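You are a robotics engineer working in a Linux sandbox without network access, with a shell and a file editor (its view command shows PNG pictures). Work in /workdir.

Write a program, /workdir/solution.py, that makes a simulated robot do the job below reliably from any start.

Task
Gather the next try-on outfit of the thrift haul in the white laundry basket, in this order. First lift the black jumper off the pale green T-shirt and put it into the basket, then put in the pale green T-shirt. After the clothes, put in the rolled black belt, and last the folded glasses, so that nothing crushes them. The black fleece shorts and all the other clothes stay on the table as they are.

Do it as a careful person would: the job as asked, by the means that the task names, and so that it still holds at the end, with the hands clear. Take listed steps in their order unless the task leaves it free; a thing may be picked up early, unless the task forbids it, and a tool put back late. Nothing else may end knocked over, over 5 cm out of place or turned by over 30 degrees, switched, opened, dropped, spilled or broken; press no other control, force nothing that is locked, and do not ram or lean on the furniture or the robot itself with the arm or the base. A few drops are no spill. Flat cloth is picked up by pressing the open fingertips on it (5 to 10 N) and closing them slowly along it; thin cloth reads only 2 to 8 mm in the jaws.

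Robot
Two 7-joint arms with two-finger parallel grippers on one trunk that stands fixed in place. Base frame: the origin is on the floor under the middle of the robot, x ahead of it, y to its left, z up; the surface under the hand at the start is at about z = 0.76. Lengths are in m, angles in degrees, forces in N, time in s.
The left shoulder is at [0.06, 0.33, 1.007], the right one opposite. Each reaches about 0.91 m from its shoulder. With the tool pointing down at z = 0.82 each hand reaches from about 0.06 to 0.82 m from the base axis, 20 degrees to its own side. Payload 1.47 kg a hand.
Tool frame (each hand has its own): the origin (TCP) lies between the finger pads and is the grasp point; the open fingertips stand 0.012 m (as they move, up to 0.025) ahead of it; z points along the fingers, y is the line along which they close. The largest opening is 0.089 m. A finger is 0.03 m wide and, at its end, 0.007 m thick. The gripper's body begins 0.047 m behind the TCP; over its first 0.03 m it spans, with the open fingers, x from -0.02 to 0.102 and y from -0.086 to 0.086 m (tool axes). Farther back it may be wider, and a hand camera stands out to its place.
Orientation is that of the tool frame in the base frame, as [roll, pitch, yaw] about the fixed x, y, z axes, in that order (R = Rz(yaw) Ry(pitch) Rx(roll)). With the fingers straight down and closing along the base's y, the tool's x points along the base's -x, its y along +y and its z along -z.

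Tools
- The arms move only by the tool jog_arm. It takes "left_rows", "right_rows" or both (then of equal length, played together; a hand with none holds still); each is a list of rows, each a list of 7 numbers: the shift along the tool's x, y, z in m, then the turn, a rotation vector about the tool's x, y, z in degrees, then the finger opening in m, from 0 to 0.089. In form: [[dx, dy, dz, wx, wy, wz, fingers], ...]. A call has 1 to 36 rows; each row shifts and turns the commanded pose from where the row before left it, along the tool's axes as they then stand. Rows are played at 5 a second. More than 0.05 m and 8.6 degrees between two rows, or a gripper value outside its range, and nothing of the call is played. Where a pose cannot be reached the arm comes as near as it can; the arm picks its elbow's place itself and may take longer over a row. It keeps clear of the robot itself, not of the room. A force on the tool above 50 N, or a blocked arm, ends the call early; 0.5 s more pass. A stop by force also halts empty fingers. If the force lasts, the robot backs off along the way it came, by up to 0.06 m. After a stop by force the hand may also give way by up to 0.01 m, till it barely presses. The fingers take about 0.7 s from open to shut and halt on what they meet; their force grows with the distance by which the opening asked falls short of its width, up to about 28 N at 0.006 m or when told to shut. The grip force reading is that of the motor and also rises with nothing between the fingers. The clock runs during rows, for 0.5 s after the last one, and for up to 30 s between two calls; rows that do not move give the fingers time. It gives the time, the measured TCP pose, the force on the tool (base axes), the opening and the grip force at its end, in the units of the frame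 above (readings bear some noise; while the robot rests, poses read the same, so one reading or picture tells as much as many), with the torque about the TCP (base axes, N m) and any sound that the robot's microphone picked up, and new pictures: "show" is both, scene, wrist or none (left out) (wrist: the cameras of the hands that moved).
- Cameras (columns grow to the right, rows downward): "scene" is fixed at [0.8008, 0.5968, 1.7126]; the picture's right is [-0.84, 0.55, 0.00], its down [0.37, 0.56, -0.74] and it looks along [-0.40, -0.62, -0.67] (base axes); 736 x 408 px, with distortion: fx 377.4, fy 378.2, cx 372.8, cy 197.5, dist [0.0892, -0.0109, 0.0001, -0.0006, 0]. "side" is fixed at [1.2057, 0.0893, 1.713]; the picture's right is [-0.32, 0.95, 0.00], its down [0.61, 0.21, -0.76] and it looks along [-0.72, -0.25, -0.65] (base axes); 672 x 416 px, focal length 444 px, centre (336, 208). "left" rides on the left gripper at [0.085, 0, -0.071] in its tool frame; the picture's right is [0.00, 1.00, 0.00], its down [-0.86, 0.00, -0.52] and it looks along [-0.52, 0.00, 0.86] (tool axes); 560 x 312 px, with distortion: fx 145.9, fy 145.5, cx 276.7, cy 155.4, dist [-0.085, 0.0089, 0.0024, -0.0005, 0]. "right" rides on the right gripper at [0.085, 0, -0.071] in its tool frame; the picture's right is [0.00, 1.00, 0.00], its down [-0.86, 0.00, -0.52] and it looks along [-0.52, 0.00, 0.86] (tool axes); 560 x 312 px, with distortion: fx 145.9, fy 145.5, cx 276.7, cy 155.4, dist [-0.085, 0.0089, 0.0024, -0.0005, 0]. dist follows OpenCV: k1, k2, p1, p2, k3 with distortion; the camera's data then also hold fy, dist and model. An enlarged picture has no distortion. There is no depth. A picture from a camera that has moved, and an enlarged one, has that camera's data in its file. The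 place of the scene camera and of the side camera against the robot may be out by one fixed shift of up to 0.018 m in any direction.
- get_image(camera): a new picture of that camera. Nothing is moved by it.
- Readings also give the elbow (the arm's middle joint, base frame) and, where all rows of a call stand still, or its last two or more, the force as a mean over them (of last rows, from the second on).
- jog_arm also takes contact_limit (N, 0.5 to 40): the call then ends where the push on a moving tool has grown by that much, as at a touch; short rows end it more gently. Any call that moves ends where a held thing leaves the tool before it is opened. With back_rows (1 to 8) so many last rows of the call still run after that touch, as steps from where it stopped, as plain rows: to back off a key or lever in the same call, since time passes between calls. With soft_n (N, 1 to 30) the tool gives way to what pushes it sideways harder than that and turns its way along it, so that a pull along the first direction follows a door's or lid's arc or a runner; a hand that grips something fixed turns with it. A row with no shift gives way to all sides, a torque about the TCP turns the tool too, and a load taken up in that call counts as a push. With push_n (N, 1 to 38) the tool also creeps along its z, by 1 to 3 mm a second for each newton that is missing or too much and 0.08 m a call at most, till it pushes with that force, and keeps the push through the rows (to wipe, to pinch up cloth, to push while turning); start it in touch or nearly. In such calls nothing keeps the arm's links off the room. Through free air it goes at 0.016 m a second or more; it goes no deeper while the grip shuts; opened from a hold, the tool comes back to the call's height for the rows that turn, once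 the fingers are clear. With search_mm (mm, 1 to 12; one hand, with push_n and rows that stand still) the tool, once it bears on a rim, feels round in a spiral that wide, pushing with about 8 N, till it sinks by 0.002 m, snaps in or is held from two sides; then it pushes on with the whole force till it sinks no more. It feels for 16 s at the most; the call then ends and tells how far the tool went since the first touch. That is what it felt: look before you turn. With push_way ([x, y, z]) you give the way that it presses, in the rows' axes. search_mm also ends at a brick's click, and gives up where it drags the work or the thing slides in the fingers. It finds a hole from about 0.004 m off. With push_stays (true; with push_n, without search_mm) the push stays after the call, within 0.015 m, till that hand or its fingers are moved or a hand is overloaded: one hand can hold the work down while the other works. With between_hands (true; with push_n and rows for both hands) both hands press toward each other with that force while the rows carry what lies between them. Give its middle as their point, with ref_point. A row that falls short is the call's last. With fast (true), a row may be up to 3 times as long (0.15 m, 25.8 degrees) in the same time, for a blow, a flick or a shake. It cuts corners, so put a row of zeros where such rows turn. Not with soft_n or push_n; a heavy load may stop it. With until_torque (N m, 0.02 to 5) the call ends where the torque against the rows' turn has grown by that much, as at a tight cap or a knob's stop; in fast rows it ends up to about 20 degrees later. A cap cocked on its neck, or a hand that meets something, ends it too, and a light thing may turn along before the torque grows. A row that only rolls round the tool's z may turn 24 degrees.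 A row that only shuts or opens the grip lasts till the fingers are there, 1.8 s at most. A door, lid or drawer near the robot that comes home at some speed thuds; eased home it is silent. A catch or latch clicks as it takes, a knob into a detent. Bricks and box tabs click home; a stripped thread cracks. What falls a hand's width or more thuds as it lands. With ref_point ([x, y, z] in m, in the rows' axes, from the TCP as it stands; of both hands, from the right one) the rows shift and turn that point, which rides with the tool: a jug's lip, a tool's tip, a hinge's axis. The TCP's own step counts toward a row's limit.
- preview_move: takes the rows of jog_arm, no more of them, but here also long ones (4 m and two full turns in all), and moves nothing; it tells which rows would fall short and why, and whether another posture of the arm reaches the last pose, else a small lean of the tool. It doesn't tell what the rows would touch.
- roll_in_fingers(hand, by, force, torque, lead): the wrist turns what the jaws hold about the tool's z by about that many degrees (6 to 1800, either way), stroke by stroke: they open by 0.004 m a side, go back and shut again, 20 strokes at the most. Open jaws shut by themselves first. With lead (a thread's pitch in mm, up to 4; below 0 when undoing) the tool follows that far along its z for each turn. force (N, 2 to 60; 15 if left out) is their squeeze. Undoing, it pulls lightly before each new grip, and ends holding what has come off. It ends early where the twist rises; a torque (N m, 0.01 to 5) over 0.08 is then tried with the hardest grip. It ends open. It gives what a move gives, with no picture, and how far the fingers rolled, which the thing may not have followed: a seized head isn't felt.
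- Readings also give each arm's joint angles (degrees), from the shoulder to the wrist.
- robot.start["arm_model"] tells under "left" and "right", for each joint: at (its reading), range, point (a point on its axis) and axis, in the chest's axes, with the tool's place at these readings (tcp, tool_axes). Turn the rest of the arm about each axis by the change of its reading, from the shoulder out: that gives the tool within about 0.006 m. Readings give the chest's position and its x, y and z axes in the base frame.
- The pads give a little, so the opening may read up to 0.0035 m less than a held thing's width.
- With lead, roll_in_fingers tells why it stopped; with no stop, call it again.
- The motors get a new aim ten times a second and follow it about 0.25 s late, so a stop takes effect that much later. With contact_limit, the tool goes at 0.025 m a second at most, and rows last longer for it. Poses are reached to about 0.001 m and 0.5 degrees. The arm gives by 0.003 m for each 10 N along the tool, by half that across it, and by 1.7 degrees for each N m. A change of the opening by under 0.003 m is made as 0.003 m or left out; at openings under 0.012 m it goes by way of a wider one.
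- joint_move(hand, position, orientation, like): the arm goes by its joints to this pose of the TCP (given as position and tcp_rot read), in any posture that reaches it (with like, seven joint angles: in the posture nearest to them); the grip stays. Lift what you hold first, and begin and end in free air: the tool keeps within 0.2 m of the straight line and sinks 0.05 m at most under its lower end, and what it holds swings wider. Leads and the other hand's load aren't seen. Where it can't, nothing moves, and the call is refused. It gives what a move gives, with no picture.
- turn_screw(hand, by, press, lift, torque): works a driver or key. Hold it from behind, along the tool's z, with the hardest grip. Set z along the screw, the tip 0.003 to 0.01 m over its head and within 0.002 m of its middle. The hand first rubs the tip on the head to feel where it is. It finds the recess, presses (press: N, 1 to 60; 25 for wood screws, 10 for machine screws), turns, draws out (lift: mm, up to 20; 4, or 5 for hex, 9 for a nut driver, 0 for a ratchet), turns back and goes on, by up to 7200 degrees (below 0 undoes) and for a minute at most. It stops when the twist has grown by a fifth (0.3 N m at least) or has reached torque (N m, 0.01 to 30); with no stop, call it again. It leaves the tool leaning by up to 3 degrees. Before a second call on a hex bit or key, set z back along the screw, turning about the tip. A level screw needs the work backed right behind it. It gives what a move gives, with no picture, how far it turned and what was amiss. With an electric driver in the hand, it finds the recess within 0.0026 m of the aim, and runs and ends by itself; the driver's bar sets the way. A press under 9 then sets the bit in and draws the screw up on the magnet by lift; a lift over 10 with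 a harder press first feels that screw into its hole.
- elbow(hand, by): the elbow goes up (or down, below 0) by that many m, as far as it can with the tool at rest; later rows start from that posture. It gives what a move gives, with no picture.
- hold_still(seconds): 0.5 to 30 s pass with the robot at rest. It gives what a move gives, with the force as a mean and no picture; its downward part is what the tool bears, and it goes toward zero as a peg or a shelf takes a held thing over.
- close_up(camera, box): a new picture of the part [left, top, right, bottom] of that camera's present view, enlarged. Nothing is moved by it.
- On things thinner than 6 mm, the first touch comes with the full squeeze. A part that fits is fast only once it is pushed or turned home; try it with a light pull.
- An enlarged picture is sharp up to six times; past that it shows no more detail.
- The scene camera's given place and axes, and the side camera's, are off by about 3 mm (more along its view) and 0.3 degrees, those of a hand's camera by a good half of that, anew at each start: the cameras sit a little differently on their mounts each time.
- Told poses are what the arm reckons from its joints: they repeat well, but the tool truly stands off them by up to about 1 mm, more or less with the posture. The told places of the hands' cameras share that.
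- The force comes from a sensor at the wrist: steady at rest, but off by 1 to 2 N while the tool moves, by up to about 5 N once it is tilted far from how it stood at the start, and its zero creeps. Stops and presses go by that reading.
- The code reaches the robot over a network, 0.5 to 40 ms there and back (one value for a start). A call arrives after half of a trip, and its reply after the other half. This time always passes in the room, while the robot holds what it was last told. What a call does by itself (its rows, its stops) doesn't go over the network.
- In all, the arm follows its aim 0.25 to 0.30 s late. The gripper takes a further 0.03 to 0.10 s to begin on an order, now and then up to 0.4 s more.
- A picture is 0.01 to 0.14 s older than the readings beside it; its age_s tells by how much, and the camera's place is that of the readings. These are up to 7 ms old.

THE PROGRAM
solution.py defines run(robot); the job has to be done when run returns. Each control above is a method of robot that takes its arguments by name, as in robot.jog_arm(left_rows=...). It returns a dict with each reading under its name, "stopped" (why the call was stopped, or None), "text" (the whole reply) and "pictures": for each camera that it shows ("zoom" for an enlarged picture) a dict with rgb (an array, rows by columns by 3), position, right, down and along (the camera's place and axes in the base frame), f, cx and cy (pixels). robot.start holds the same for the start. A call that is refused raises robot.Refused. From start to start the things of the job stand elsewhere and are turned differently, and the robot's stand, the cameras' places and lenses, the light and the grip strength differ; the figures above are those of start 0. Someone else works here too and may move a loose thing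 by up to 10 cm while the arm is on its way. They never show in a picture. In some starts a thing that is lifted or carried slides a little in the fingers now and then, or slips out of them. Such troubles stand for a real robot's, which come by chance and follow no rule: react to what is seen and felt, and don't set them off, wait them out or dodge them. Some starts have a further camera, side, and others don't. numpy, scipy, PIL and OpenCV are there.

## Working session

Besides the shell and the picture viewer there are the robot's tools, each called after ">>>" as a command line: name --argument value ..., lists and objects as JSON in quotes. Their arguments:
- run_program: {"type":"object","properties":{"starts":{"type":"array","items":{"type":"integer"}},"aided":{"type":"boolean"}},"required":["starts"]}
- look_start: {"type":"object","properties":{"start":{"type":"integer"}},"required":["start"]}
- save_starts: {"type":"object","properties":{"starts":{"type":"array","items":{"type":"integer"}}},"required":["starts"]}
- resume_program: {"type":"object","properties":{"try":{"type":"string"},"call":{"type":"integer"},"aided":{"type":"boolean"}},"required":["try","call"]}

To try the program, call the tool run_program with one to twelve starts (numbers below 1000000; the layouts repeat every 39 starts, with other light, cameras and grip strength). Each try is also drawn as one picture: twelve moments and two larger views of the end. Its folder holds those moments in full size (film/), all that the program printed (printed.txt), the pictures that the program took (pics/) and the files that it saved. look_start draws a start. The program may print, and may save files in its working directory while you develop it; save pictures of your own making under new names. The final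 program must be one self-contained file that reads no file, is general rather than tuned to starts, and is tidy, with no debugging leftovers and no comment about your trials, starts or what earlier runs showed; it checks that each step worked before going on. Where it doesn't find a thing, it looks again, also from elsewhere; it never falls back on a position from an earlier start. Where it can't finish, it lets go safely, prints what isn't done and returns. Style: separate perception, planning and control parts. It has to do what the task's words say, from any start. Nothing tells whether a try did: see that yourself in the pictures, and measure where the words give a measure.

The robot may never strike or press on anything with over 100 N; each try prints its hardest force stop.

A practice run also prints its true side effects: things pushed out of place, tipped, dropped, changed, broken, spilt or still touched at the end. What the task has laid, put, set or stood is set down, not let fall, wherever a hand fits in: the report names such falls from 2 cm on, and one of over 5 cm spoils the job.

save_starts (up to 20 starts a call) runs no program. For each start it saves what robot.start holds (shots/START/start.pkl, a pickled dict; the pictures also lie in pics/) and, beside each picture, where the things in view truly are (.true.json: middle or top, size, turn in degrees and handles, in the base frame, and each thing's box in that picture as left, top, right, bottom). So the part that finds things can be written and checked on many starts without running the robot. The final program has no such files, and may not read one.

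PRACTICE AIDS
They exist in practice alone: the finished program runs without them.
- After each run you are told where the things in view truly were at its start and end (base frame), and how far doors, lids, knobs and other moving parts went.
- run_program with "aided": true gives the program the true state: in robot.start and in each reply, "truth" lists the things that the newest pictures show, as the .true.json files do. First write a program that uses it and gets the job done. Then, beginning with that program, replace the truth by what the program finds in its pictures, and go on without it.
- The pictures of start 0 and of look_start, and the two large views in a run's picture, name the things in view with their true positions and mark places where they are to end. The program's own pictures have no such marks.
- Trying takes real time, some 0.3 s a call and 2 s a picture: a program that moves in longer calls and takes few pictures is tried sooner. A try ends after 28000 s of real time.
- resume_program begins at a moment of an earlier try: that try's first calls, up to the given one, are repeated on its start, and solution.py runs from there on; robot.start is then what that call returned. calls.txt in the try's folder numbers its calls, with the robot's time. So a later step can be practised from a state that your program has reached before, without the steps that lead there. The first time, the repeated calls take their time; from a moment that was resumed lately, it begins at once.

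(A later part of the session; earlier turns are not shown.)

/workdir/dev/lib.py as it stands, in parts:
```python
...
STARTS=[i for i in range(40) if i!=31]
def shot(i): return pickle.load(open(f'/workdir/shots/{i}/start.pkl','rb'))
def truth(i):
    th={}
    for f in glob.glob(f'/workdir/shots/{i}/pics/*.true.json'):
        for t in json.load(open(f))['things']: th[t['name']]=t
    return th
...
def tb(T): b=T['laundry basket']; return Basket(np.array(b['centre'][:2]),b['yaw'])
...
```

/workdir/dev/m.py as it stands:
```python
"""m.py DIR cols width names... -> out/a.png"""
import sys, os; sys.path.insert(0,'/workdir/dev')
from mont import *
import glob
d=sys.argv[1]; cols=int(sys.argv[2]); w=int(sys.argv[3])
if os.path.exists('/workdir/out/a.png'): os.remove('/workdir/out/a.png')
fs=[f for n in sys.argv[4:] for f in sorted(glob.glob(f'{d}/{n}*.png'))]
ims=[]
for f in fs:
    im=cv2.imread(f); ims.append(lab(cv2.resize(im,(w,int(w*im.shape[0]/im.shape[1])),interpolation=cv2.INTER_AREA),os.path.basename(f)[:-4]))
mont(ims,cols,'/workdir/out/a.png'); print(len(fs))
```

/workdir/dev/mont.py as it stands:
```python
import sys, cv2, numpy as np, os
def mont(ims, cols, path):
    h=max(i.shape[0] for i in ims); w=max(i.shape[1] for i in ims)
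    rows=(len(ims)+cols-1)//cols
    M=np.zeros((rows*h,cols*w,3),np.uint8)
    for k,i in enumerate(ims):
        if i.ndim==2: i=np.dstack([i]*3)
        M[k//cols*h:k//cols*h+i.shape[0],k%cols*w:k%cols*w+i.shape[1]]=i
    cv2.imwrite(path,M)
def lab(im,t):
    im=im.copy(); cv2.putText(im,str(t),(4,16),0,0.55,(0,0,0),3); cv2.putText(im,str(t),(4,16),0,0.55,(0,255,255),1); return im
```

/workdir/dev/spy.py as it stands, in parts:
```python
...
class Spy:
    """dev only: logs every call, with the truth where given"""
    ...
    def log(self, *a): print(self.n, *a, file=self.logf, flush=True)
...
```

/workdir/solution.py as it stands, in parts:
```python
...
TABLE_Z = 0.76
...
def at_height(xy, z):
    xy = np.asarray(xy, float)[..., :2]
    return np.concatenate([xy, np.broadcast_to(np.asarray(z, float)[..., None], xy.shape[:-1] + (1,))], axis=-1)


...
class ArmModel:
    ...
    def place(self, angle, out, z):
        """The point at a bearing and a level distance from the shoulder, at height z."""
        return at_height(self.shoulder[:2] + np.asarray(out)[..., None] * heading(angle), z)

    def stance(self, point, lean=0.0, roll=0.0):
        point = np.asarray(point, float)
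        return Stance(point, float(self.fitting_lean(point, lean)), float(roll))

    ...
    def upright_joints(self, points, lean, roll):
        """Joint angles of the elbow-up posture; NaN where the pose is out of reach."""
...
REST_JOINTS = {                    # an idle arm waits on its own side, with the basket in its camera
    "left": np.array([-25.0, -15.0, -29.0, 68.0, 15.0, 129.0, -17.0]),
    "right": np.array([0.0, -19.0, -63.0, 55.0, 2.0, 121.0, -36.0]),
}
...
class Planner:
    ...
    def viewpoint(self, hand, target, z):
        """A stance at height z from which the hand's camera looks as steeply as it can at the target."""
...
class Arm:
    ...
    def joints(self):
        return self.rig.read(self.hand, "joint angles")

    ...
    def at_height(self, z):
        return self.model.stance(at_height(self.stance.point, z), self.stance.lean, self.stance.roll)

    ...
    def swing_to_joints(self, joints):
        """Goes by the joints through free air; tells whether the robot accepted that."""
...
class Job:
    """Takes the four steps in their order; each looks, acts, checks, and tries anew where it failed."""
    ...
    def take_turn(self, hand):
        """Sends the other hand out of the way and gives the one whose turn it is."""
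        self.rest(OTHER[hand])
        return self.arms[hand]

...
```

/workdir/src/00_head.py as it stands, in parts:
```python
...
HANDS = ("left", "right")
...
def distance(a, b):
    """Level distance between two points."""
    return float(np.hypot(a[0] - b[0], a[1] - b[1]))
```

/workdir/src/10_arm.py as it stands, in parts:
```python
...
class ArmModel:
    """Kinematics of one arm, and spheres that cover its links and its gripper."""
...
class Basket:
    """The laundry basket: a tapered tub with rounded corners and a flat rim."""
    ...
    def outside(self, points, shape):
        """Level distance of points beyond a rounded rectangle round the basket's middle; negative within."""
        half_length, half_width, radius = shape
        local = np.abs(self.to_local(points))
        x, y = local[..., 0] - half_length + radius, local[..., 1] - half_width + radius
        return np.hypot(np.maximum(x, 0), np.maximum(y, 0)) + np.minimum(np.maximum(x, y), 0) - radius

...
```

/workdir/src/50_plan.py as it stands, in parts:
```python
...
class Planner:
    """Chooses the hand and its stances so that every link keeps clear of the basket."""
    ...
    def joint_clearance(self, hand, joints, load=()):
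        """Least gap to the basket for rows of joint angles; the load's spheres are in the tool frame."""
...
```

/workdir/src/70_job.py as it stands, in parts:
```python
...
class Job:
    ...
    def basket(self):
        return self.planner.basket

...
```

>>> run_program --starts '[0,13,16,22,27,32]' --aided true

```text
start 0: the program ran to its end; ended at 86 s after 105 calls; force stops 0; side effects: none; picture: runs/009_start0/film.png
truly, at the start (base frame, m): black jumper middle [0.657, 0.122, 0.787], its own corners (two of the hem, then the upper outer ends) [[0.67, 0.183, 0.787], [0.651, 0.198, 0.788], [0.475, 0.215, 0.775], [0.867, 0.196, 0.767]], the middle of its top edge [0.676, 0.229, 0.789], 37% lying open; laundry basket middle [0.44, -0.367, 0.895], turned 105.0 degrees; pale green T-shirt middle [0.609, 0.18, 0.769], its own corners (two of the hem, then the upper outer ends) [[0.762, 0.118, 0.762], [0.766, 0.123, 0.763], [0.708, 0.113, 0.764], [0.705, 0.111, 0.766]], the middle of its top edge [0.725, 0.322, 0.781], 33% lying open; rolled belt middle [0.33, 0.101, 0.779], turned 90.0 degrees; folded glasses middle [0.373, 0.366, 0.781], turned 166.0 degrees
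truly, at the end (base frame, m): black jumper middle [0.657, 0.122, 0.787], its own corners (two of the hem, then the upper outer ends) [[0.67, 0.183, 0.787], [0.651, 0.198, 0.788], [0.475, 0.215, 0.775], [0.867, 0.196, 0.767]], the middle of its top edge [0.676, 0.229, 0.789], 37% lying open; laundry basket middle [0.44, -0.367, 0.895], turned 105.0 degrees; pale green T-shirt middle [0.609, 0.18, 0.769], its own corners (two of the hem, then the upper outer ends) [[0.762, 0.118, 0.762], [0.766, 0.123, 0.763], [0.708, 0.113, 0.764], [0.705, 0.111, 0.766]], the middle of its top edge [0.725, 0.322, 0.781], 33% lying open; rolled belt middle [0.393, -0.277, 0.783], turned 63.0 degrees; folded glasses middle [0.373, 0.366, 0.781], turned 166.0 degrees
Not in the basket: folded glasses.

start 13: the program ran to its end; ended at 68 s after 122 calls; force stops 0; side effects: none; picture: runs/009_start13/film.png
truly, at the start (base frame, m): black jumper middle [0.607, 0.222, 0.787], its own corners (two of the hem, then the upper outer ends) [[0.62, 0.283, 0.787], [0.601, 0.298, 0.788], [0.425, 0.315, 0.775], [0.817, 0.295, 0.767]], the middle of its top edge [0.626, 0.329, 0.789], 37% lying open; laundry basket middle [0.369, -0.242, 0.895], turned -86.0 degrees; pale green T-shirt middle [0.559, 0.28, 0.769], its own corners (two of the hem, then the upper outer ends) [[0.712, 0.218, 0.762], [0.716, 0.222, 0.763], [0.658, 0.213, 0.764], [0.655, 0.21, 0.766]], the middle of its top edge [0.675, 0.422, 0.781], 33% lying open; rolled belt middle [0.243, 0.142, 0.779], turned 96.0 degrees; folded glasses middle [0.343, 0.454, 0.781], turned -12.0 degrees
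truly, at the end (base frame, m): black jumper middle [0.607, 0.222, 0.787], its own corners (two of the hem, then the upper outer ends) [[0.62, 0.283, 0.787], [0.601, 0.298, 0.788], [0.425, 0.315, 0.775], [0.817, 0.295, 0.767]], the middle of its top edge [0.626, 0.329, 0.789], 37% lying open; laundry basket middle [0.386, -0.25, 0.895], turned -82.0 degrees; pale green T-shirt middle [0.559, 0.28, 0.769], its own corners (two of the hem, then the upper outer ends) [[0.712, 0.218, 0.762], [0.716, 0.222, 0.763], [0.658, 0.213, 0.764], [0.655, 0.21, 0.766]], the middle of its top edge [0.675, 0.422, 0.781], 33% lying open; rolled belt middle [0.243, 0.142, 0.779], turned 96.0 degrees; folded glasses middle [0.343, 0.454, 0.781], turned -12.0 degrees
Not in the basket: rolled belt, folded glasses.

start 16: the program ran to its end; ended at 37 s after 67 calls; force stops 0; side effects: none; picture: runs/009_start16/film.png
truly, at the start (base frame, m): black jumper middle [0.607, 0.122, 0.787], its own corners (two of the hem, then the upper outer ends) [[0.62, 0.183, 0.787], [0.601, 0.198, 0.788], [0.425, 0.215, 0.775], [0.817, 0.195, 0.767]], the middle of its top edge [0.626, 0.229, 0.789], 37% lying open; laundry basket middle [0.378, -0.413, 0.895], turned -83.0 degrees; pale green T-shirt middle [0.559, 0.18, 0.769], its own corners (two of the hem, then the upper outer ends) [[0.712, 0.118, 0.762], [0.716, 0.122, 0.763], [0.658, 0.113, 0.764], [0.655, 0.11, 0.766]], the middle of its top edge [0.675, 0.322, 0.781], 33% lying open; rolled belt middle [0.279, -0.009, 0.779], turned 46.0 degrees; folded glasses middle [0.278, 0.266, 0.781], turned -92.0 degrees
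truly, at the end (base frame, m): black jumper middle [0.607, 0.122, 0.787], its own corners (two of the hem, then the upper outer ends) [[0.62, 0.183, 0.787], [0.601, 0.198, 0.788], [0.425, 0.215, 0.775], [0.817, 0.195, 0.767]], the middle of its top edge [0.626, 0.229, 0.789], 37% lying open; laundry basket middle [0.378, -0.413, 0.895], turned -83.0 degrees; pale green T-shirt middle [0.559, 0.18, 0.769], its own corners (two of the hem, then the upper outer ends) [[0.712, 0.118, 0.762], [0.716, 0.122, 0.763], [0.658, 0.113, 0.764], [0.655, 0.11, 0.766]], the middle of its top edge [0.675, 0.322, 0.781], 33% lying open; rolled belt middle [0.279, -0.009, 0.779], turned 46.0 degrees; folded glasses middle [0.278, 0.266, 0.781], turned -92.0 degrees
Not in the basket: rolled belt, folded glasses.

start 22: the program ran to its end; ended at 208 s after 274 calls; force stops 0; side effects: none; picture: runs/009_start22/film.png
truly, at the start (base frame, m): black jumper middle [0.657, 0.172, 0.787], its own corners (two of the hem, then the upper outer ends) [[0.67, 0.233, 0.787], [0.651, 0.248, 0.788], [0.475, 0.265, 0.775], [0.867, 0.246, 0.767]], the middle of its top edge [0.676, 0.279, 0.789], 37% lying open; laundry basket middle [0.425, -0.425, 0.895], turned -99.0 degrees; pale green T-shirt middle [0.609, 0.23, 0.769], its own corners (two of the hem, then the upper outer ends) [[0.762, 0.168, 0.762], [0.766, 0.173, 0.763], [0.708, 0.163, 0.764], [0.705, 0.161, 0.766]], the middle of its top edge [0.725, 0.372, 0.781], 33% lying open; rolled belt middle [0.395, -0.019, 0.779], turned -88.0 degrees; folded glasses middle [0.468, 0.428, 0.781], turned 10.0 degrees
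truly, at the end (base frame, m): black jumper middle [0.657, 0.172, 0.787], its own corners (two of the hem, then the upper outer ends) [[0.67, 0.233, 0.787], [0.651, 0.248, 0.788], [0.475, 0.265, 0.775], [0.867, 0.246, 0.767]], the middle of its top edge [0.676, 0.279, 0.789], 37% lying open; laundry basket middle [0.425, -0.425, 0.895], turned -99.0 degrees; pale green T-shirt middle [0.609, 0.23, 0.769], its own corners (two of the hem, then the upper outer ends) [[0.762, 0.168, 0.762], [0.766, 0.173, 0.763], [0.708, 0.163, 0.764], [0.705, 0.161, 0.766]], the middle of its top edge [0.725, 0.372, 0.781], 33% lying open; rolled belt middle [0.395, -0.019, 0.779], turned -88.0 degrees; folded glasses middle [0.468, 0.428, 0.781], turned 10.0 degrees
Not in the basket: rolled belt, folded glasses.

start 27: the program ran to its end; ended at 63 s after 106 calls; force stops 0; side effects: none; picture: runs/009_start27/film.png
truly, at the start (base frame, m): black jumper middle [0.657, 0.122, 0.787], its own corners (two of the hem, then the upper outer ends) [[0.67, 0.183, 0.787], [0.651, 0.198, 0.788], [0.475, 0.215, 0.775], [0.867, 0.195, 0.767]], the middle of its top edge [0.676, 0.229, 0.789], 37% lying open; laundry basket middle [0.455, -0.355, 0.895], turned 97.0 degrees; pale green T-shirt middle [0.609, 0.18, 0.769], its own corners (two of the hem, then the upper outer ends) [[0.762, 0.118, 0.762], [0.766, 0.122, 0.763], [0.709, 0.113, 0.764], [0.705, 0.11, 0.766]], the middle of its top edge [0.725, 0.322, 0.781], 33% lying open; rolled belt middle [0.322, 0.039, 0.779], turned 156.0 degrees; folded glasses middle [0.321, 0.346, 0.781], turned -55.0 degrees
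truly, at the end (base frame, m): black jumper middle [0.657, 0.122, 0.787], its own corners (two of the hem, then the upper outer ends) [[0.67, 0.183, 0.787], [0.651, 0.198, 0.788], [0.475, 0.215, 0.775], [0.867, 0.195, 0.767]], the middle of its top edge [0.676, 0.229, 0.789], 37% lying open; laundry basket middle [0.455, -0.355, 0.895], turned 97.0 degrees; pale green T-shirt middle [0.609, 0.18, 0.769], its own corners (two of the hem, then the upper outer ends) [[0.762, 0.118, 0.762], [0.766, 0.122, 0.763], [0.709, 0.113, 0.764], [0.705, 0.11, 0.766]], the middle of its top edge [0.725, 0.322, 0.781], 33% lying open; rolled belt middle [0.322, 0.039, 0.779], turned 156.0 degrees; folded glasses middle [0.321, 0.346, 0.781], turned -55.0 degrees
Not in the basket: rolled belt, folded glasses.

start 32: the program ran to its end; ended at 145 s after 170 calls; force stops 0; side effects: none; picture: runs/009_start32/film.png
truly, at the start (base frame, m): black jumper middle [0.607, 0.072, 0.787], its own corners (two of the hem, then the upper outer ends) [[0.62, 0.133, 0.787], [0.601, 0.148, 0.788], [0.425, 0.165, 0.775], [0.817, 0.145, 0.767]], the middle of its top edge [0.626, 0.179, 0.789], 37% lying open; laundry basket middle [0.376, -0.4, 0.895], turned 85.0 degrees; pale green T-shirt middle [0.559, 0.13, 0.769], its own corners (two of the hem, then the upper outer ends) [[0.712, 0.068, 0.762], [0.716, 0.072, 0.763], [0.658, 0.063, 0.764], [0.655, 0.06, 0.766]], the middle of its top edge [0.675, 0.272, 0.781], 33% lying open; rolled belt middle [0.239, 0.007, 0.779], turned -93.0 degrees; folded glasses middle [0.385, 0.307, 0.781], turned -177.0 degrees
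truly, at the end (base frame, m): black jumper middle [0.607, 0.072, 0.787], its own corners (two of the hem, then the upper outer ends) [[0.62, 0.133, 0.787], [0.601, 0.148, 0.788], [0.425, 0.165, 0.775], [0.817, 0.145, 0.767]], the middle of its top edge [0.626, 0.179, 0.789], 37% lying open; laundry basket middle [0.376, -0.4, 0.895], turned 85.0 degrees; pale green T-shirt middle [0.559, 0.13, 0.769], its own corners (two of the hem, then the upper outer ends) [[0.712, 0.068, 0.762], [0.716, 0.072, 0.763], [0.658, 0.063, 0.764], [0.655, 0.06, 0.766]], the middle of its top edge [0.675, 0.272, 0.781], 33% lying open; rolled belt middle [0.245, 0.004, 0.779], turned -93.0 degrees; folded glasses middle [0.385, 0.307, 0.781], turned -177.0 degrees
Not in the basket: rolled belt, folded glasses.
```

```bash
cd /workdir; for s in 0 13; do echo == $s; grep -v "find_basket\|set_jaws\|free_places" runs/009_start$s/log.txt | cut -c1-170 | head -24; done; for s in 16 22 32; do echo == $s; grep -v "find_basket\|set_jaws\|free_places" runs/009_start$s/log.txt | cut -c1-170 | head -9; done
```

```text
== 0
0 jumper [P([0.64, 0.164, 0.8] -99) P([0.64, 0.148, 0.8] -99) P([0.656, 0.164, 0.8] -99) ..45] 
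8 find_belts [S([0.334, 0.082] 87 s0.76)] T([0.33, 0.101, 0.779] 90.0 tilt 1)
8 small_thing Plan(left basket ([0.333, 0.078, 0.782] l0 r-50)->([0.378, -0.303, 0.802] l0 r-50) c2.2) 
12 find_belts [S([0.332, 0.08] 93 s0.75)] T([0.33, 0.101, 0.779] 90.0 tilt 1)
14 find_belts [S([0.333, 0.079] 93 s0.81)] T([0.33, 0.101, 0.779] 90.0 tilt 1)
14 home_in True l [0.334, 0.046, 0.836] w0.0888 F0.0 t14
16 feel False l [0.334, 0.045, 0.783] w0.0888 F0.8 t18
20 grip  l [0.333, 0.074, 0.782] w0.0867 F0.1 t24
21 pick_up  l [0.332, 0.075, 0.832] w0.0867 F-1.5 t25
31 feel True l [0.379, -0.302, 0.786] w0.0867 F0.4 t45
39 set_down Plan(left basket ([0.333, 0.075, 0.782] l0 r-44)->([0.378, -0.303, 0.802] l0 r-50) c2.2) T([0.393, -0.277, 0.783] 63.0 tilt 1)
39 gather_item True rolled belt
46 find_glasses [S([0.374, 0.362] 165 s0.80)] T([0.373, 0.366, 0.781] 166.0 tilt 0)
46 small_thing  
53 find_glasses [S([0.376, 0.366] 167 s0.92)] T([0.373, 0.366, 0.781] 166.0 tilt 0)
60 find_glasses [S([0.374, 0.364] 163 s0.79)] T([0.373, 0.366, 0.781] 166.0 tilt 0)
68 find_glasses [S([0.371, 0.362] 166 s0.85)] T([0.373, 0.366, 0.781] 166.0 tilt 0)
75 find_glasses [S([0.368, 0.364] 162 s1.05)] T([0.373, 0.366, 0.781] 166.0 tilt 0)
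83 find_glasses [S([0.377, 0.367] 166 s0.89)] T([0.373, 0.366, 0.781] 166.0 tilt 0)
90 find_glasses [S([0.374, 0.365] 166 s0.99)] T([0.373, 0.366, 0.781] 166.0 tilt 0)
98 find_glasses [] T([0.373, 0.366, 0.781] 166.0 tilt 0)
105 find_glasses [] T([0.373, 0.366, 0.781] 166.0 tilt 0)
105 gather_item False folded glasses
== 13
0 jumper [P([0.592, 0.26, 0.8] -98) P([0.608, 0.26, 0.8] -98) P([0.592, 0.244, 0.8] -98) ..45] 
8 find_belts [S([0.252, 0.126] 99 s0.37)] T([0.243, 0.142, 0.779] 96.0 tilt 1)
8 small_thing  
15 find_belts [S([0.247, 0.125] 213 s0.62)] T([0.243, 0.142, 0.779] 96.0 tilt 1)
22 find_belts [S([0.252, 0.126] 99 s0.37)] T([0.243, 0.142, 0.779] 96.0 tilt 1)
30 find_belts [S([0.248, 0.124] 93 s0.59)] T([0.243, 0.142, 0.779] 96.0 tilt 1)
37 find_belts [] T([0.243, 0.142, 0.779] 96.0 tilt 1)
45 find_belts [S([0.248, 0.126] 99 s0.47)] T([0.243, 0.142, 0.779] 96.0 tilt 1)
52 find_belts [] T([0.243, 0.142, 0.779] 96.0 tilt 1)
60 find_belts [S([0.918, -0.722] 81 s0.30)] T([0.243, 0.142, 0.779] 96.0 tilt 1)
60 small_thing  
67 find_belts [] T([0.243, 0.142, 0.779] 96.0 tilt 1)
75 find_belts [S([0.249, 0.124] 96 s0.38)] T([0.243, 0.142, 0.779] 96.0 tilt 1)
76 REFUSED joint_move it found no way there; nothing moved
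84 find_belts [] T([0.243, 0.142, 0.779] 96.0 tilt 1)
92 find_belts [S([0.249, 0.124] 120 s0.45)] T([0.243, 0.142, 0.779] 96.0 tilt 1)
100 find_belts [S([0.247, 0.126] 99 s0.46)] T([0.243, 0.142, 0.779] 96.0 tilt 1)
107 find_belts [] T([0.243, 0.142, 0.779] 96.0 tilt 1)
115 find_belts [S([0.918, -0.722] 81 s0.31)] T([0.243, 0.142, 0.779] 96.0 tilt 1)
122 find_belts [] T([0.243, 0.142, 0.779] 96.0 tilt 1)
122 gather_item False rolled belt
== 16
0 jumper [P([0.592, 0.164, 0.8] -102) P([0.608, 0.164, 0.8] -102) P([0.592, 0.148, 0.8] -102) ..45] 
8 find_belts [S([0.27, -0.02] 42 s0.59)] T([0.279, -0.009, 0.779] 46.0 tilt 1)
8 small_thing  
15 find_belts [S([0.27, -0.02] 45 s0.61)] T([0.279, -0.009, 0.779] 46.0 tilt 1)
22 find_belts [S([0.269, -0.02] 42 s0.59)] T([0.279, -0.009, 0.779] 46.0 tilt 1)
30 find_belts [S([0.268, -0.021] 42 s0.67)] T([0.279, -0.009, 0.779] 46.0 tilt 1)
37 find_belts [S([0.267, -0.021] 45 s0.63)] T([0.279, -0.009, 0.779] 46.0 tilt 1)
45 find_belts [S([0.27, -0.02] 42 s0.60)] T([0.279, -0.009, 0.779] 46.0 tilt 1)
52 find_belts [] T([0.279, -0.009, 0.779] 46.0 tilt 1)
== 22
0 jumper [P([0.64, 0.212, 0.8] -102) P([0.64, 0.196, 0.8] -102) P([0.624, 0.212, 0.8] -102) ..44] 
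8 find_belts [S([0.396, -0.004] 273 s0.67)] T([0.395, -0.019, 0.779] -88.0 tilt 1)
8 small_thing  
15 find_belts [S([0.397, -0.005] 270 s0.76)] T([0.395, -0.019, 0.779] -88.0 tilt 1)
22 find_belts [S([0.396, -0.004] 273 s0.68)] T([0.395, -0.019, 0.779] -88.0 tilt 1)
30 find_belts [S([0.394, -0.001] 273 s0.78)] T([0.395, -0.019, 0.779] -88.0 tilt 1)
37 find_belts [S([0.394, -0.001] 273 s0.77) S([0.151, 0.389] 267 s0.33)] T([0.395, -0.019, 0.779] -88.0 tilt 1)
37 small_thing Plan(right basket ([0.151, 0.393, 0.782] l10 r-4)->([0.456, -0.422, 0.802] l10 r-4) c1.5) 
39 NOTE right hand out of reach, approached as far as the arm can row 5 (row 5: the arm would meet the other arm; short by 0.01 m and 1.0 degrees)
== 32
0 jumper [P([0.592, 0.1, 0.8] -100) P([0.592, 0.116, 0.8] -100) P([0.608, 0.1, 0.8] -100) ..45] 
8 find_belts [] T([0.239, 0.007, 0.779] -93.0 tilt 1)
16 find_belts [] T([0.239, 0.007, 0.779] -93.0 tilt 1)
24 find_belts [S([0.241, 0.03] 267 s0.60)] T([0.239, 0.007, 0.779] -93.0 tilt 1)
24 small_thing Plan(left basket ([0.241, 0.034, 0.782] l0 r-35)->([0.323, -0.33, 0.802] l0 r45) c1.6) 
28 find_belts [S([0.242, 0.02] 267 s0.59)] T([0.239, 0.007, 0.779] -93.0 tilt 1)
30 find_belts [S([0.242, 0.019] 264 s0.36)] T([0.239, 0.007, 0.779] -93.0 tilt 1)
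30 home_in True l [0.243, 0.053, 0.835] w0.0888 F0.0 t24
32 feel True l [0.244, 0.052, 0.809] w0.0888 F1.2 t27
```

```bash
cd /workdir && python - <<'EOF'
import json
for l in open('runs/009_start13/calls.jsonl'):
    d=json.loads(l)
    b=[t for t in d.get('truth',[]) if 'basket' in t['name']]
    if 67<=d['n']<=92 and 'right_position' in d: print(d['n'],d['tool'],d['right_position'],d['right_joint angles'],d['right_wrist_force'],b and b[0]['centre'],d['stopped'])
EOF
ls runs/009_start32/pics | grep png | head -40 | tr '\n' ' '; python dev/m.py runs/009_start32/pics 3 560 00[3-6]_zoom 00[34]_left 03[0-2]_zoom 03[3-4]_left
```

```text
68 joint_move [0.1296, -0.666, 1.3605] [0.0, -19.3, -62.4, 55.3, 1.5, 120.8, -35.6] [0.7, 0.0, -0.5] [0.386, -0.25, 0.895] None
69 joint_move [0.1295, -0.6657, 1.3608] [-0.1, -19.4, -62.3, 55.3, 1.5, 120.9, -35.6] [0.7, 0.2, -0.3] [0.386, -0.25, 0.895] None
77 jog_arm [0.1295, -0.6657, 1.3608] [-0.1, -19.4, -62.3, 55.3, 1.5, 120.8, -35.6] [0.8, 0.3, -0.4] [0.386, -0.25, 0.895] None
78 joint_move [0.1296, -0.6655, 1.3608] [-0.1, -19.4, -62.3, 55.3, 1.5, 120.9, -35.6] [0.7, 0.3, -0.2] [0.386, -0.25, 0.895] None
85 joint_move [0.1297, -0.6655, 1.3608] [-0.1, -19.4, -62.3, 55.3, 1.5, 120.9, -35.6] [0.4, 0.2, -0.3] [0.386, -0.25, 0.895] None
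86 joint_move [0.3463, -0.0965, 1.3406] [38.3, -8.3, 0.8, 62.9, 0.1, 113.4, -0.2] [0.1, 0.3, -0.3] [0.386, -0.25, 0.895] None
000_left.png 000_right.png 000_scene.png 000_side.png 004_left.png 005_zoom.png 006_zoom.png 007_right.png 008_scene.png 009_side.png 013_right.png 014_zoom.png 015_zoom.png 016_left.png 017_scene.png 018_side.png 021_left.png 022_zoom.png 023_zoom.png 025_right.png 026_scene.png 027_side.png 031_left.png 032_zoom.png 034_left.png 041_left.png 042_zoom.png 043_zoom.png 044_right.png 045_scene.png 046_side.png 049_left.png 050_zoom.png 053_left.png 060_left.png 061_zoom.png 062_zoom.png 063_right.png 064_scene.png 065_side.png 5
```

View /workdir/out/a.png

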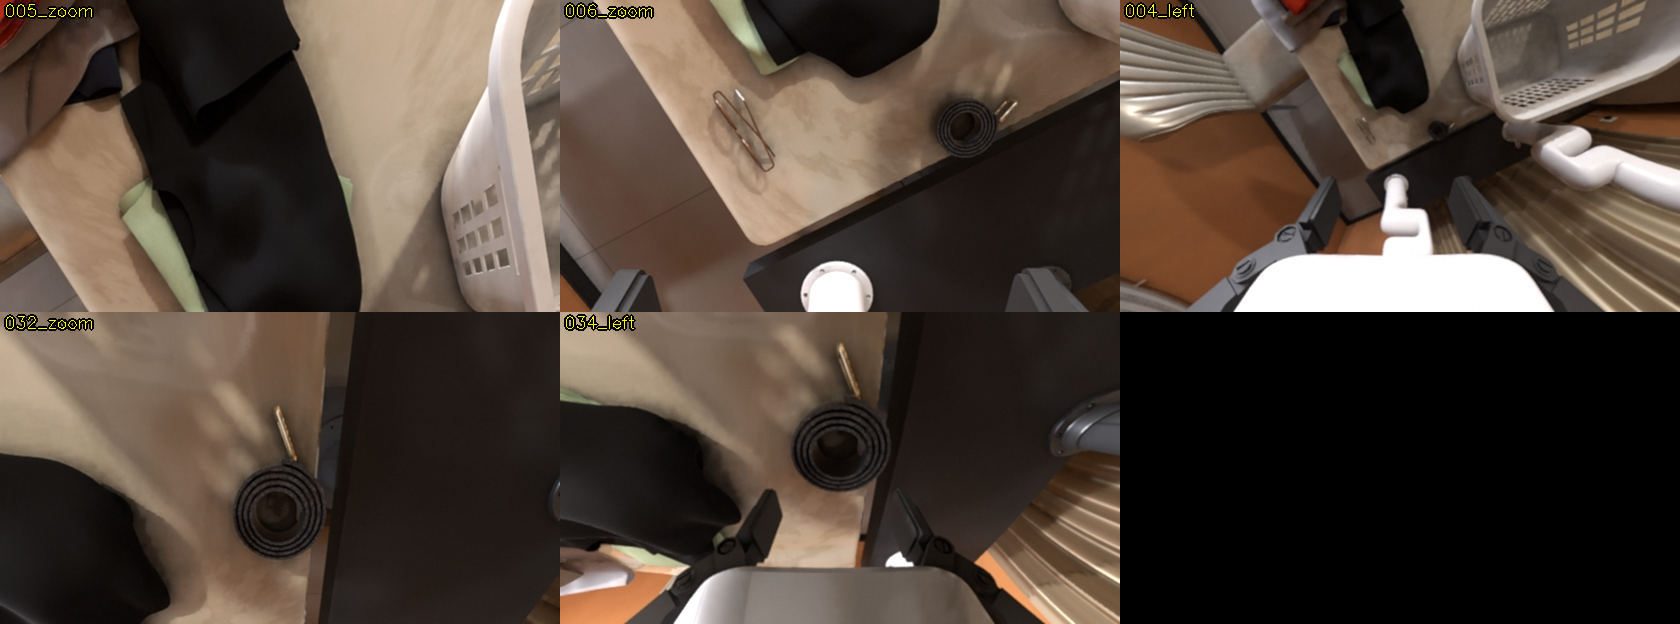

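```bash
cd /workdir && cat > dev/gaps.py <<'EOF'
"""gaps.py RUNDIR... : least model gap arm<->true basket per move (end poses + straight joint line), basket motion"""
import sys; sys.path.insert(0,'/workdir/dev')
from lib import *
for rd in sys.argv[1:]:
    i=int(rd.rstrip('/').split('start')[-1])%39; s=shot(i); M={h:ArmModel(h,s) for h in HANDS}; B=tb(truth(i)); P=Planner(M,B)
    last=None; out=[]
    for l in open(rd+'/calls.jsonl'):
        d=json.loads(l)
        for t in d.get('truth',[]):
            if 'basket' in t['name'] and (distance(t['centre'],P.basket.centre)>.003):
                out.append('n%d BASKET->%s %s'%(d['n'],t['centre'][:2],t['yaw'])); P.basket=Basket(np.array(t['centre'][:2]),t['yaw'])
        if 'left_position' not in d: continue
        for h in HANDS:
            j=np.array(d[h+'_joint angles'])
            if last is None or np.abs(j-last[h+'_joint angles']).max()>2:
                way=np.linspace(last[h+'_joint angles'],j,20) if last and d['tool']=='joint_move' else j[None]
                g=P.joint_clearance(h,way)
                if g.min()<.012: out.append('n%d %s %s gap %.3f end %.3f %s %s'%(d['n'],d['tool'],h,g.min(),g[-1],d[h+'_position'],j.round().tolist()))
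        last=d
    print(rd,*out,sep='\n  ')
EOF
python dev/gaps.py runs/009_start{0,13,16,22,27,32} runs/007_*
```

```text
runs/009_start0
  n30 jog_arm left gap 0.004 end 0.004 [0.3802, -0.3022, 0.7863] [61.0, 63.0, 4.0, 50.0, -4.0, 66.0, -49.0]
  n37 jog_arm left gap 0.004 end 0.004 [0.371, -0.3205, 0.7899] [63.0, 67.0, 4.0, 42.0, -4.0, 70.0, -49.0]
runs/009_start13
  n61 BASKET->[0.386, -0.25] -82.0
runs/009_start16
runs/009_start22
runs/009_start27
runs/009_start32
runs/007_start0
runs/007_start17
runs/007_start22
runs/007_start38
```

```bash
cd /workdir && sed -n '50,62p' runs/009_start13/calls.txt | cut -c1-200; python - <<'EOF'
import json
for l in open('runs/009_start13/calls.jsonl'):
    d=json.loads(l)
    if 45<=d['n']<=62 and 'right_position' in d: print(d['n'],d['tool'],d['clock'],d['right_position'],d['right_joint angles'],d['args'].get('hand'),[k for k in d if 'sound' in k])
EOF
```

```text
50 26.1 s get_image
51 26.1 s get_image
52 26.1 s get_image
53 28.1 s joint_move
54 30.9 s joint_move
55 30.9 s get_image
56 30.9 s close_up
57 31.0 s close_up
58 31.0 s get_image
59 31.0 s get_image
60 31.0 s get_image
61 35.1 s joint_move
62 35.1 s get_image
46 joint_move 26.0 [0.1302, -0.6675, 1.3613] [1.3, -19.1, -63.6, 54.6, 1.4, 121.0, -35.6] left []
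53 joint_move 28.1 [0.131, -0.6667, 1.3614] [1.3, -19.1, -63.4, 54.7, 1.4, 121.0, -35.6] left []
54 joint_move 30.9 [0.509, -0.3073, 1.3407] [16.8, 4.5, -15.9, 50.1, 1.8, 109.6, -1.2] right []
61 joint_move 35.1 [0.6153, -0.5829, 1.3398] [-63.6, 31.0, 83.1, 45.5, -49.4, 89.5, 15.9] right []
```

```bash
cd /workdir && python - <<'EOF'
import json,glob,numpy as np
for f in sorted(glob.glob('runs/00[79]_*/calls.jsonl')):
    last=None;n=0
    for l in open(f):
        d=json.loads(l)
        if d['tool']=='joint_move':
            h=d['args']['hand']; like=np.array(d['args']['like']); j=np.array(d[h+'_joint angles']); n+=1
            if np.abs(like-j).max()>20: print(f[5:17],d['n'],h,'like',like.round().tolist(),'got',j.round().tolist(),'from',np.round(last[h+'_joint angles']).tolist() if last else None,'dt %.1f'%(d['clock']-(last['clock'] if last else 0)))
        if 'left_position' in d: last=d
    print(n,end=' ')
import pickle; s=pickle.load(open('shots/13/start.pkl','rb')); print(s['arm_model']['right']['range'])
EOF
grep -h REFUSED runs/00[79]_*/log.txt | sort | uniq -c
```

```text
19 19 22 24 16 009_start13/ 61 right like [-25.0, 16.0, 0.0, 48.0, 0.0, 80.0, 0.0] got [-64.0, 31.0, 83.0, 46.0, -49.0, 90.0, 16.0] from [17.0, 4.0, -16.0, 50.0, 2.0, 110.0, -1.0] dt 4.2
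24 13 56 22 23 [[-175.0, 175.0], [-116.0, 118.0], [-175.0, 175.0], [-3.0, 181.0], [-175.0, 175.0], [-95.0, 178.0], [-175.0, 175.0]]
      1 76 REFUSED joint_move it found no way there; nothing moved
```

```bash
cd /workdir && cat > /tmp/t.py <<'EOF'
import sys; sys.path.insert(0,'/workdir/dev')
from lib import *
s=shot(13); M={h:ArmModel(h,s) for h in HANDS}; P=Planner(M,tb(truth(13)))
a=np.array([16.8, 4.5, -15.9, 50.1, 1.8, 109.6, -1.2])
for b in ([-25,16,0,48,0,80,0],[-63.6, 31.0, 83.1, 45.5, -49.4, 89.5, 15.9]):
    print(P.joint_clearance('right',np.linspace(a,b,10)).round(3))
print(M['right'].shoulder, P.basket.outside(M['right'].shoulder,Basket.RIM))
print([round(float(tb(truth(i)).outside(M['right'].shoulder,Basket.RIM)),3) for i in STARTS])
EOF
python /tmp/t.py; ls runs/009_start13/film; python dev/m.py runs/009_start13/film 3 560 0[4-6]
```

```text
[0.071 0.071 0.071 0.065 0.058 0.052 0.045 0.039 0.033 0.027]
[ 0.071  0.071  0.059  0.046  0.033  0.022  0.013  0.005 -0.001 -0.004]
[ 0.06   -0.3301  1.007 ] 0.11939283686714314
[0.163, 0.233, 0.396, 0.148, 0.129, 0.17, 0.145, 0.095, 0.288, 0.279, 0.168, 0.117, 0.133, 0.119, 0.162, 0.116, 0.111, 0.093, 0.192, 0.175, 0.091, 0.135, 0.18, 0.143, 0.147, 0.175, 0.406, 0.194, 0.287, 0.127, 0.146, 0.126, 0.102, 0.159, 0.145, 0.188, 0.218, 0.389, 0.163]
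00_0s.png
01_7s.png
02_12s.png
03_17s.png
04_24s.png
05_31s.png
06_41s.png
07_47s.png
08_53s.png
09_59s.png
10_65s.png
11_68s.png
3
```

```bash
cd /workdir && cat > dev/exp_jm.py <<'EOF'

def run(robot):
    spy = Spy(robot); job = Job(spy); log = spy.log
    arm = job.take_turn('right'); m = arm.model; rng = np.random.default_rng(int(abs(robot.start['left_position'][0]) * 1e4))
    def go(j, tag=''):
        a = arm.joints; t = job.rig.reading['clock']
        try: ok = arm.swing_to_joints(np.array(j, float))
        except Trouble as e: ok = str(e)
        log(tag, 'dev %.0f' % np.abs(arm.joints - j).max(), ok, 'from', a.round().tolist(), 'like', np.round(j).tolist(), 'got', arm.joints.round().tolist(), '%.1f' % (job.rig.reading['clock'] - t))
    A = [2, 4, 0, 50, 0, 110, 0]; st = job.planner.viewpoint('right', at_height((.34, -.5), TABLE_Z), 1.34); B = m.upright_joints(st.point, st.lean, 0.)
    log(st, B)
    st0 = job.planner.viewpoint('right', at_height((.62, -.3), TABLE_Z), 1.34); A = m.upright_joints(st0.point, st0.lean, 0.)
    go(A, 'A'); go(B, 'B'); go(B, 'B again'); go(REST_JOINTS['right'], 'rest'); go(B, 'B')
    for k in range(60):
        while True:
            s = m.stance(m.place(rng.uniform(-45, 50), rng.uniform(.25, .75), rng.uniform(1.15, 1.42)), rng.choice([0, rng.uniform(0, 40)]), rng.choice([0, rng.uniform(-140, 140)]))
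            j = m.upright_joints(s.point, s.lean, s.roll)
            if not np.isnan(j).any(): break
        go(j)
EOF
cat src/*.py dev/spy.py dev/exp_jm.py > solution.py
```

```text
(no output)
```

>>> run_program --starts '[2,26]'

```text
start 2: the program ran to its end; ended at 156 s after 66 calls; force stops 0; side effects: none; picture: runs/010_start2/film.png
truly, at the start (base frame, m): black jumper middle [0.757, 0.122, 0.787], its own corners (two of the hem, then the upper outer ends) [[0.77, 0.183, 0.787], [0.751, 0.198, 0.788], [0.575, 0.215, 0.775], [0.967, 0.195, 0.767]], the middle of its top edge [0.776, 0.229, 0.789], 37% lying open; laundry basket middle [0.65, -0.398, 0.895], turned 89.0 degrees; pale green T-shirt middle [0.709, 0.18, 0.769], its own corners (two of the hem, then the upper outer ends) [[0.862, 0.118, 0.762], [0.866, 0.122, 0.763], [0.808, 0.113, 0.764], [0.805, 0.11, 0.766]], the middle of its top edge [0.825, 0.322, 0.781], 33% lying open; rolled belt middle [0.437, 0.04, 0.779], turned -158.0 degrees; folded glasses middle [0.436, 0.339, 0.781], turned 129.0 degrees
truly, at the end (base frame, m): black jumper middle [0.757, 0.122, 0.787], its own corners (two of the hem, then the upper outer ends) [[0.77, 0.183, 0.787], [0.751, 0.198, 0.788], [0.575, 0.215, 0.775], [0.967, 0.195, 0.767]], the middle of its top edge [0.776, 0.229, 0.789], 37% lying open; laundry basket middle [0.65, -0.398, 0.895], turned 89.0 degrees; pale green T-shirt middle [0.709, 0.18, 0.769], its own corners (two of the hem, then the upper outer ends) [[0.862, 0.118, 0.762], [0.866, 0.122, 0.763], [0.808, 0.113, 0.764], [0.805, 0.11, 0.766]], the middle of its top edge [0.825, 0.322, 0.781], 33% lying open; rolled belt middle [0.437,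 0.04, 0.779], turned -158.0 degrees; folded glasses middle [0.436, 0.339, 0.781], turned 129.0 degrees

start 26: the program ran to its end; ended at 149 s after 66 calls; force stops 0; side effects: none; picture: runs/010_start26/film.png
truly, at the start (base frame, m): black jumper middle [0.757, 0.022, 0.787], its own corners (two of the hem, then the upper outer ends) [[0.77, 0.083, 0.787], [0.751, 0.099, 0.788], [0.575, 0.115, 0.775], [0.967, 0.096, 0.767]], the middle of its top edge [0.776, 0.129, 0.789], 37% lying open; laundry basket middle [0.632, -0.579, 0.895], turned -98.0 degrees; pale green T-shirt middle [0.709, 0.081, 0.769], its own corners (two of the hem, then the upper outer ends) [[0.862, 0.018, 0.762], [0.866, 0.023, 0.763], [0.808, 0.013, 0.764], [0.805, 0.011, 0.766]], the middle of its top edge [0.825, 0.222, 0.781], 33% lying open; rolled belt middle [0.418, -0.054, 0.779], turned -4.0 degrees; folded glasses middle [0.412, 0.174, 0.781], turned 44.0 degrees
truly, at the end (base frame, m): black jumper middle [0.757, 0.022, 0.787], its own corners (two of the hem, then the upper outer ends) [[0.77, 0.083, 0.787], [0.751, 0.099, 0.788], [0.575, 0.115, 0.775], [0.967, 0.096, 0.767]], the middle of its top edge [0.776, 0.129, 0.789], 37% lying open; laundry basket middle [0.632, -0.579, 0.895], turned -98.0 degrees; pale green T-shirt middle [0.709, 0.081, 0.769], its own corners (two of the hem, then the upper outer ends) [[0.862, 0.018, 0.762], [0.866, 0.023, 0.763], [0.808, 0.013, 0.764], [0.805, 0.011, 0.766]], the middle of its top edge [0.825, 0.222, 0.781], 33% lying open; rolled belt middle [0.418, -0.054, 0.779], turned -4.0 degrees; folded glasses middle [0.412, 0.174, 0.781], turned 44.0 degrees
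```

```bash
cd /workdir; head -6 runs/010_start2/log.txt | cut -c1-220; cat runs/010_start{2,26}/log.txt | awk '{for(i=1;i<=NF;i++) if($i=="dev" && $(i+1)>6) print}' | cut -c1-220; grep -c REFUSED runs/010_start*/log.txt
```

```text
1 Stance(point=array([ 0.28216612, -0.46489911,  1.34      ]), lean=np.float64(12.0), roll=0.0) [-31.25465645 -26.8652543    0.          78.38184838   0.
 116.48340592   0.        ]
2 A dev 2 True from [60.0, -16.0, -21.0, 90.0, -6.0, 106.0, -142.0] like [3.0, 4.0, 0.0, 50.0, 0.0, 109.0, 0.0] got [4.0, 4.0, -2.0, 50.0, 0.0, 110.0, -0.0] 3.5
3 B dev 1 True from [4.0, 4.0, -2.0, 50.0, 0.0, 110.0, -0.0] like [-31.0, -27.0, 0.0, 78.0, 0.0, 116.0, 0.0] got [-30.0, -27.0, -0.0, 79.0, -0.0, 116.0, 0.0] 1.4
4 B again dev 1 True from [-30.0, -27.0, -0.0, 79.0, -0.0, 116.0, 0.0] like [-31.0, -27.0, 0.0, 78.0, 0.0, 116.0, 0.0] got [-30.0, -27.0, -0.0, 78.0, -0.0, 117.0, 0.0] 0.7
5 rest dev 0 True from [-30.0, -27.0, -0.0, 78.0, -0.0, 117.0, 0.0] like [0.0, -19.0, -63.0, 55.0, 2.0, 121.0, -36.0] got [0.0, -19.0, -63.0, 55.0, 2.0, 121.0, -36.0] 2.0
7  dev 8 True from [-31.0, -27.0, -0.0, 79.0, -0.0, 116.0, 0.0] like [-41.0, 18.0, 0.0, 44.0, 0.0, 91.0, 0.0] got [-36.0, 18.0, -8.0, 44.0, 4.0, 92.0, -1.0] 1.6
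12  dev 11 True from [1.0, 29.0, 1.0, 44.0, -0.0, 95.0, -81.0] like [-19.0, 3.0, 0.0, 44.0, 0.0, 133.0, 39.0] got [-9.0, 3.0, -11.0, 44.0, 1.0, 133.0, 38.0] 3.0
13  dev 9 True from [-9.0, 3.0, -11.0, 44.0, 1.0, 133.0, 38.0] like [-15.0, -4.0, 0.0, 94.0, 0.0, 64.0, 0.0] got [-6.0, -5.0, -8.0, 94.0, -1.0, 63.0, 0.0] 2.9
18  dev 9 True from [40.0, -16.0, 1.0, 99.0, 1.0, 69.0, -0.0] like [-8.0, 4.0, 0.0, 44.0, 0.0, 106.0, 0.0] got [0.0, 4.0, -9.0, 44.0, 1.0, 106.0, -0.0] 2.6
27  dev 9 True from [38.0, 33.0, -2.0, 45.0, 1.0, 88.0, 74.0] like [44.0, 0.0, 0.0, 64.0, 0.0, 115.0, -75.0] got [35.0, -0.0, 9.0, 65.0, -0.0, 115.0, -74.0] 3.6
28  dev 8 True from [35.0, -0.0, 9.0, 65.0, -0.0, 115.0, -74.0] like [11.0, 8.0, 0.0, 44.0, 0.0, 105.0, 0.0] got [17.0, 7.0, -8.0, 45.0, 2.0, 104.0, -1.0] 2.3
36  dev 12 True from [0.0, 13.0, -2.0, 45.0, 1.0, 79.0, 0.0] like [-17.0, -3.0, 0.0, 98.0, 0.0, 52.0, 85.0] got [-5.0, -4.0, -12.0, 98.0, -1.0, 52.0, 86.0] 3.2
38  dev 10 True from [30.0, 14.0, 5.0, 62.0, -2.0, 70.0, 25.0] like [32.0, 5.0, 0.0, 44.0, 0.0, 119.0, -140.0] got [24.0, 5.0, 10.0, 45.0, -1.0, 118.0, -139.0] 4.7
41  dev 14 True from [-41.0, 30.0, -1.0, 43.0, 1.0, 94.0, -0.0] like [1.0, -0.0, 0.0, 44.0, 0.0, 130.0, 0.0] got [-13.0, -1.0, 14.0, 45.0, -0.0, 130.0, 0.0] 1.5
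52  dev 13 True from [48.0, 16.0, 1.0, 44.0, -0.0, 82.0, -0.0] like [11.0, 2.0, 0.0, 64.0, 0.0, 114.0, 0.0] got [24.0, 2.0, -13.0, 64.0, 0.0, 114.0, -0.0] 2.2
54  dev 47 False from [-31.0, 10.0, -3.0, 44.0, 1.0, 108.0, -0.0] like [-33.0, 28.0, 0.0, 44.0, 0.0, 61.0, 0.0] got [-31.0, 10.0, -3.0, 44.0, 1.0, 108.0, -0.0] 0.0
57  dev 12 True from [-16.0, -26.0, -0.0, 90.0, -0.0, 115.0, 1.0] like [46.0, 4.0, 0.0, 66.0, 0.0, 107.0, -32.0] got [35.0, 5.0, 12.0, 66.0, -1.0, 108.0, -31.0] 2.7
64  dev 9 True from [8.0, 3.0, 6.0, 52.0, -0.0, 125.0, -65.0] like [-15.0, -6.0, 0.0, 89.0, 0.0, 96.0, 0.0] got [-6.0, -6.0, -8.0, 90.0, -1.0, 96.0, 1.0] 2.1
2 A dev 14 True from [72.0, -27.0, -28.0, 95.0, -13.0, 108.0, -138.0] like [3.0, 4.0, 0.0, 50.0, 0.0, 109.0, 0.0] got [15.0, 5.0, -14.0, 50.0, 2.0, 110.0, -1.0] 3.4
9  dev 80 False from [-31.0, 4.0, -3.0, 43.0, 1.0, 118.0, 0.0] like [49.0, 30.0, 0.0, 44.0, 0.0, 60.0, 76.0] got [-31.0, 4.0, -3.0, 43.0, 1.0, 118.0, 0.0] 0.0
17  dev 9 True from [32.0, -2.0, 6.0, 44.0, 0.0, 133.0, -0.0] like [42.0, 5.0, 0.0, 44.0, 0.0, 96.0, 47.0] got [35.0, 6.0, 9.0, 42.0, -2.0, 97.0, 48.0] 1.7
39  dev 25 True from [-29.0, 12.0, -2.0, 43.0, 1.0, 115.0, -0.0] like [48.0, -1.0, 0.0, 44.0, 0.0, 134.0, -112.0] got [23.0, -1.0, 24.0, 44.0, 0.0, 134.0, -113.0] 3.1
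40  dev 112 False from [23.0, -1.0, 24.0, 44.0, 0.0, 134.0, -113.0] like [-15.0, 12.0, 0.0, 44.0, 0.0, 79.0, -1.0] got [23.0, -1.0, 24.0, 44.0, 0.0, 134.0, -113.0] 0.0
49  dev 9 True from [2.0, 27.0, 0.0, 43.0, -0.0, 52.0, 0.0] like [-20.0, -2.0, 0.0, 97.0, 0.0, 58.0, 0.0] got [-11.0, -2.0, -9.0, 97.0, -0.0, 58.0, 0.0] 2.6
51  dev 9 True from [-17.0, 22.0, -1.0, 45.0, 0.0, 97.0, -110.0] like [28.0, 6.0, 0.0, 73.0, 0.0, 101.0, 0.0] got [19.0, 6.0, 9.0, 73.0, -1.0, 101.0, 0.0] 2.9
56  dev 7 True from [-31.0, 25.0, -6.0, 45.0, 3.0, 108.0, -1.0] like [5.0, -7.0, 0.0, 44.0, 0.0, 123.0, 70.0] got [-2.0, -7.0, 5.0, 44.0, 1.0, 123.0, 70.0] 2.1
57  dev 10 True from [-2.0, -7.0, 5.0, 44.0, 1.0, 123.0, 70.0] like [-22.0, 2.0, 0.0, 44.0, 0.0, 119.0, 0.0] got [-12.0, 2.0, -10.0, 44.0, 1.0, 119.0, -0.0] 2.1
runs/010_start2/log.txt:1
runs/010_start26/log.txt:2
```

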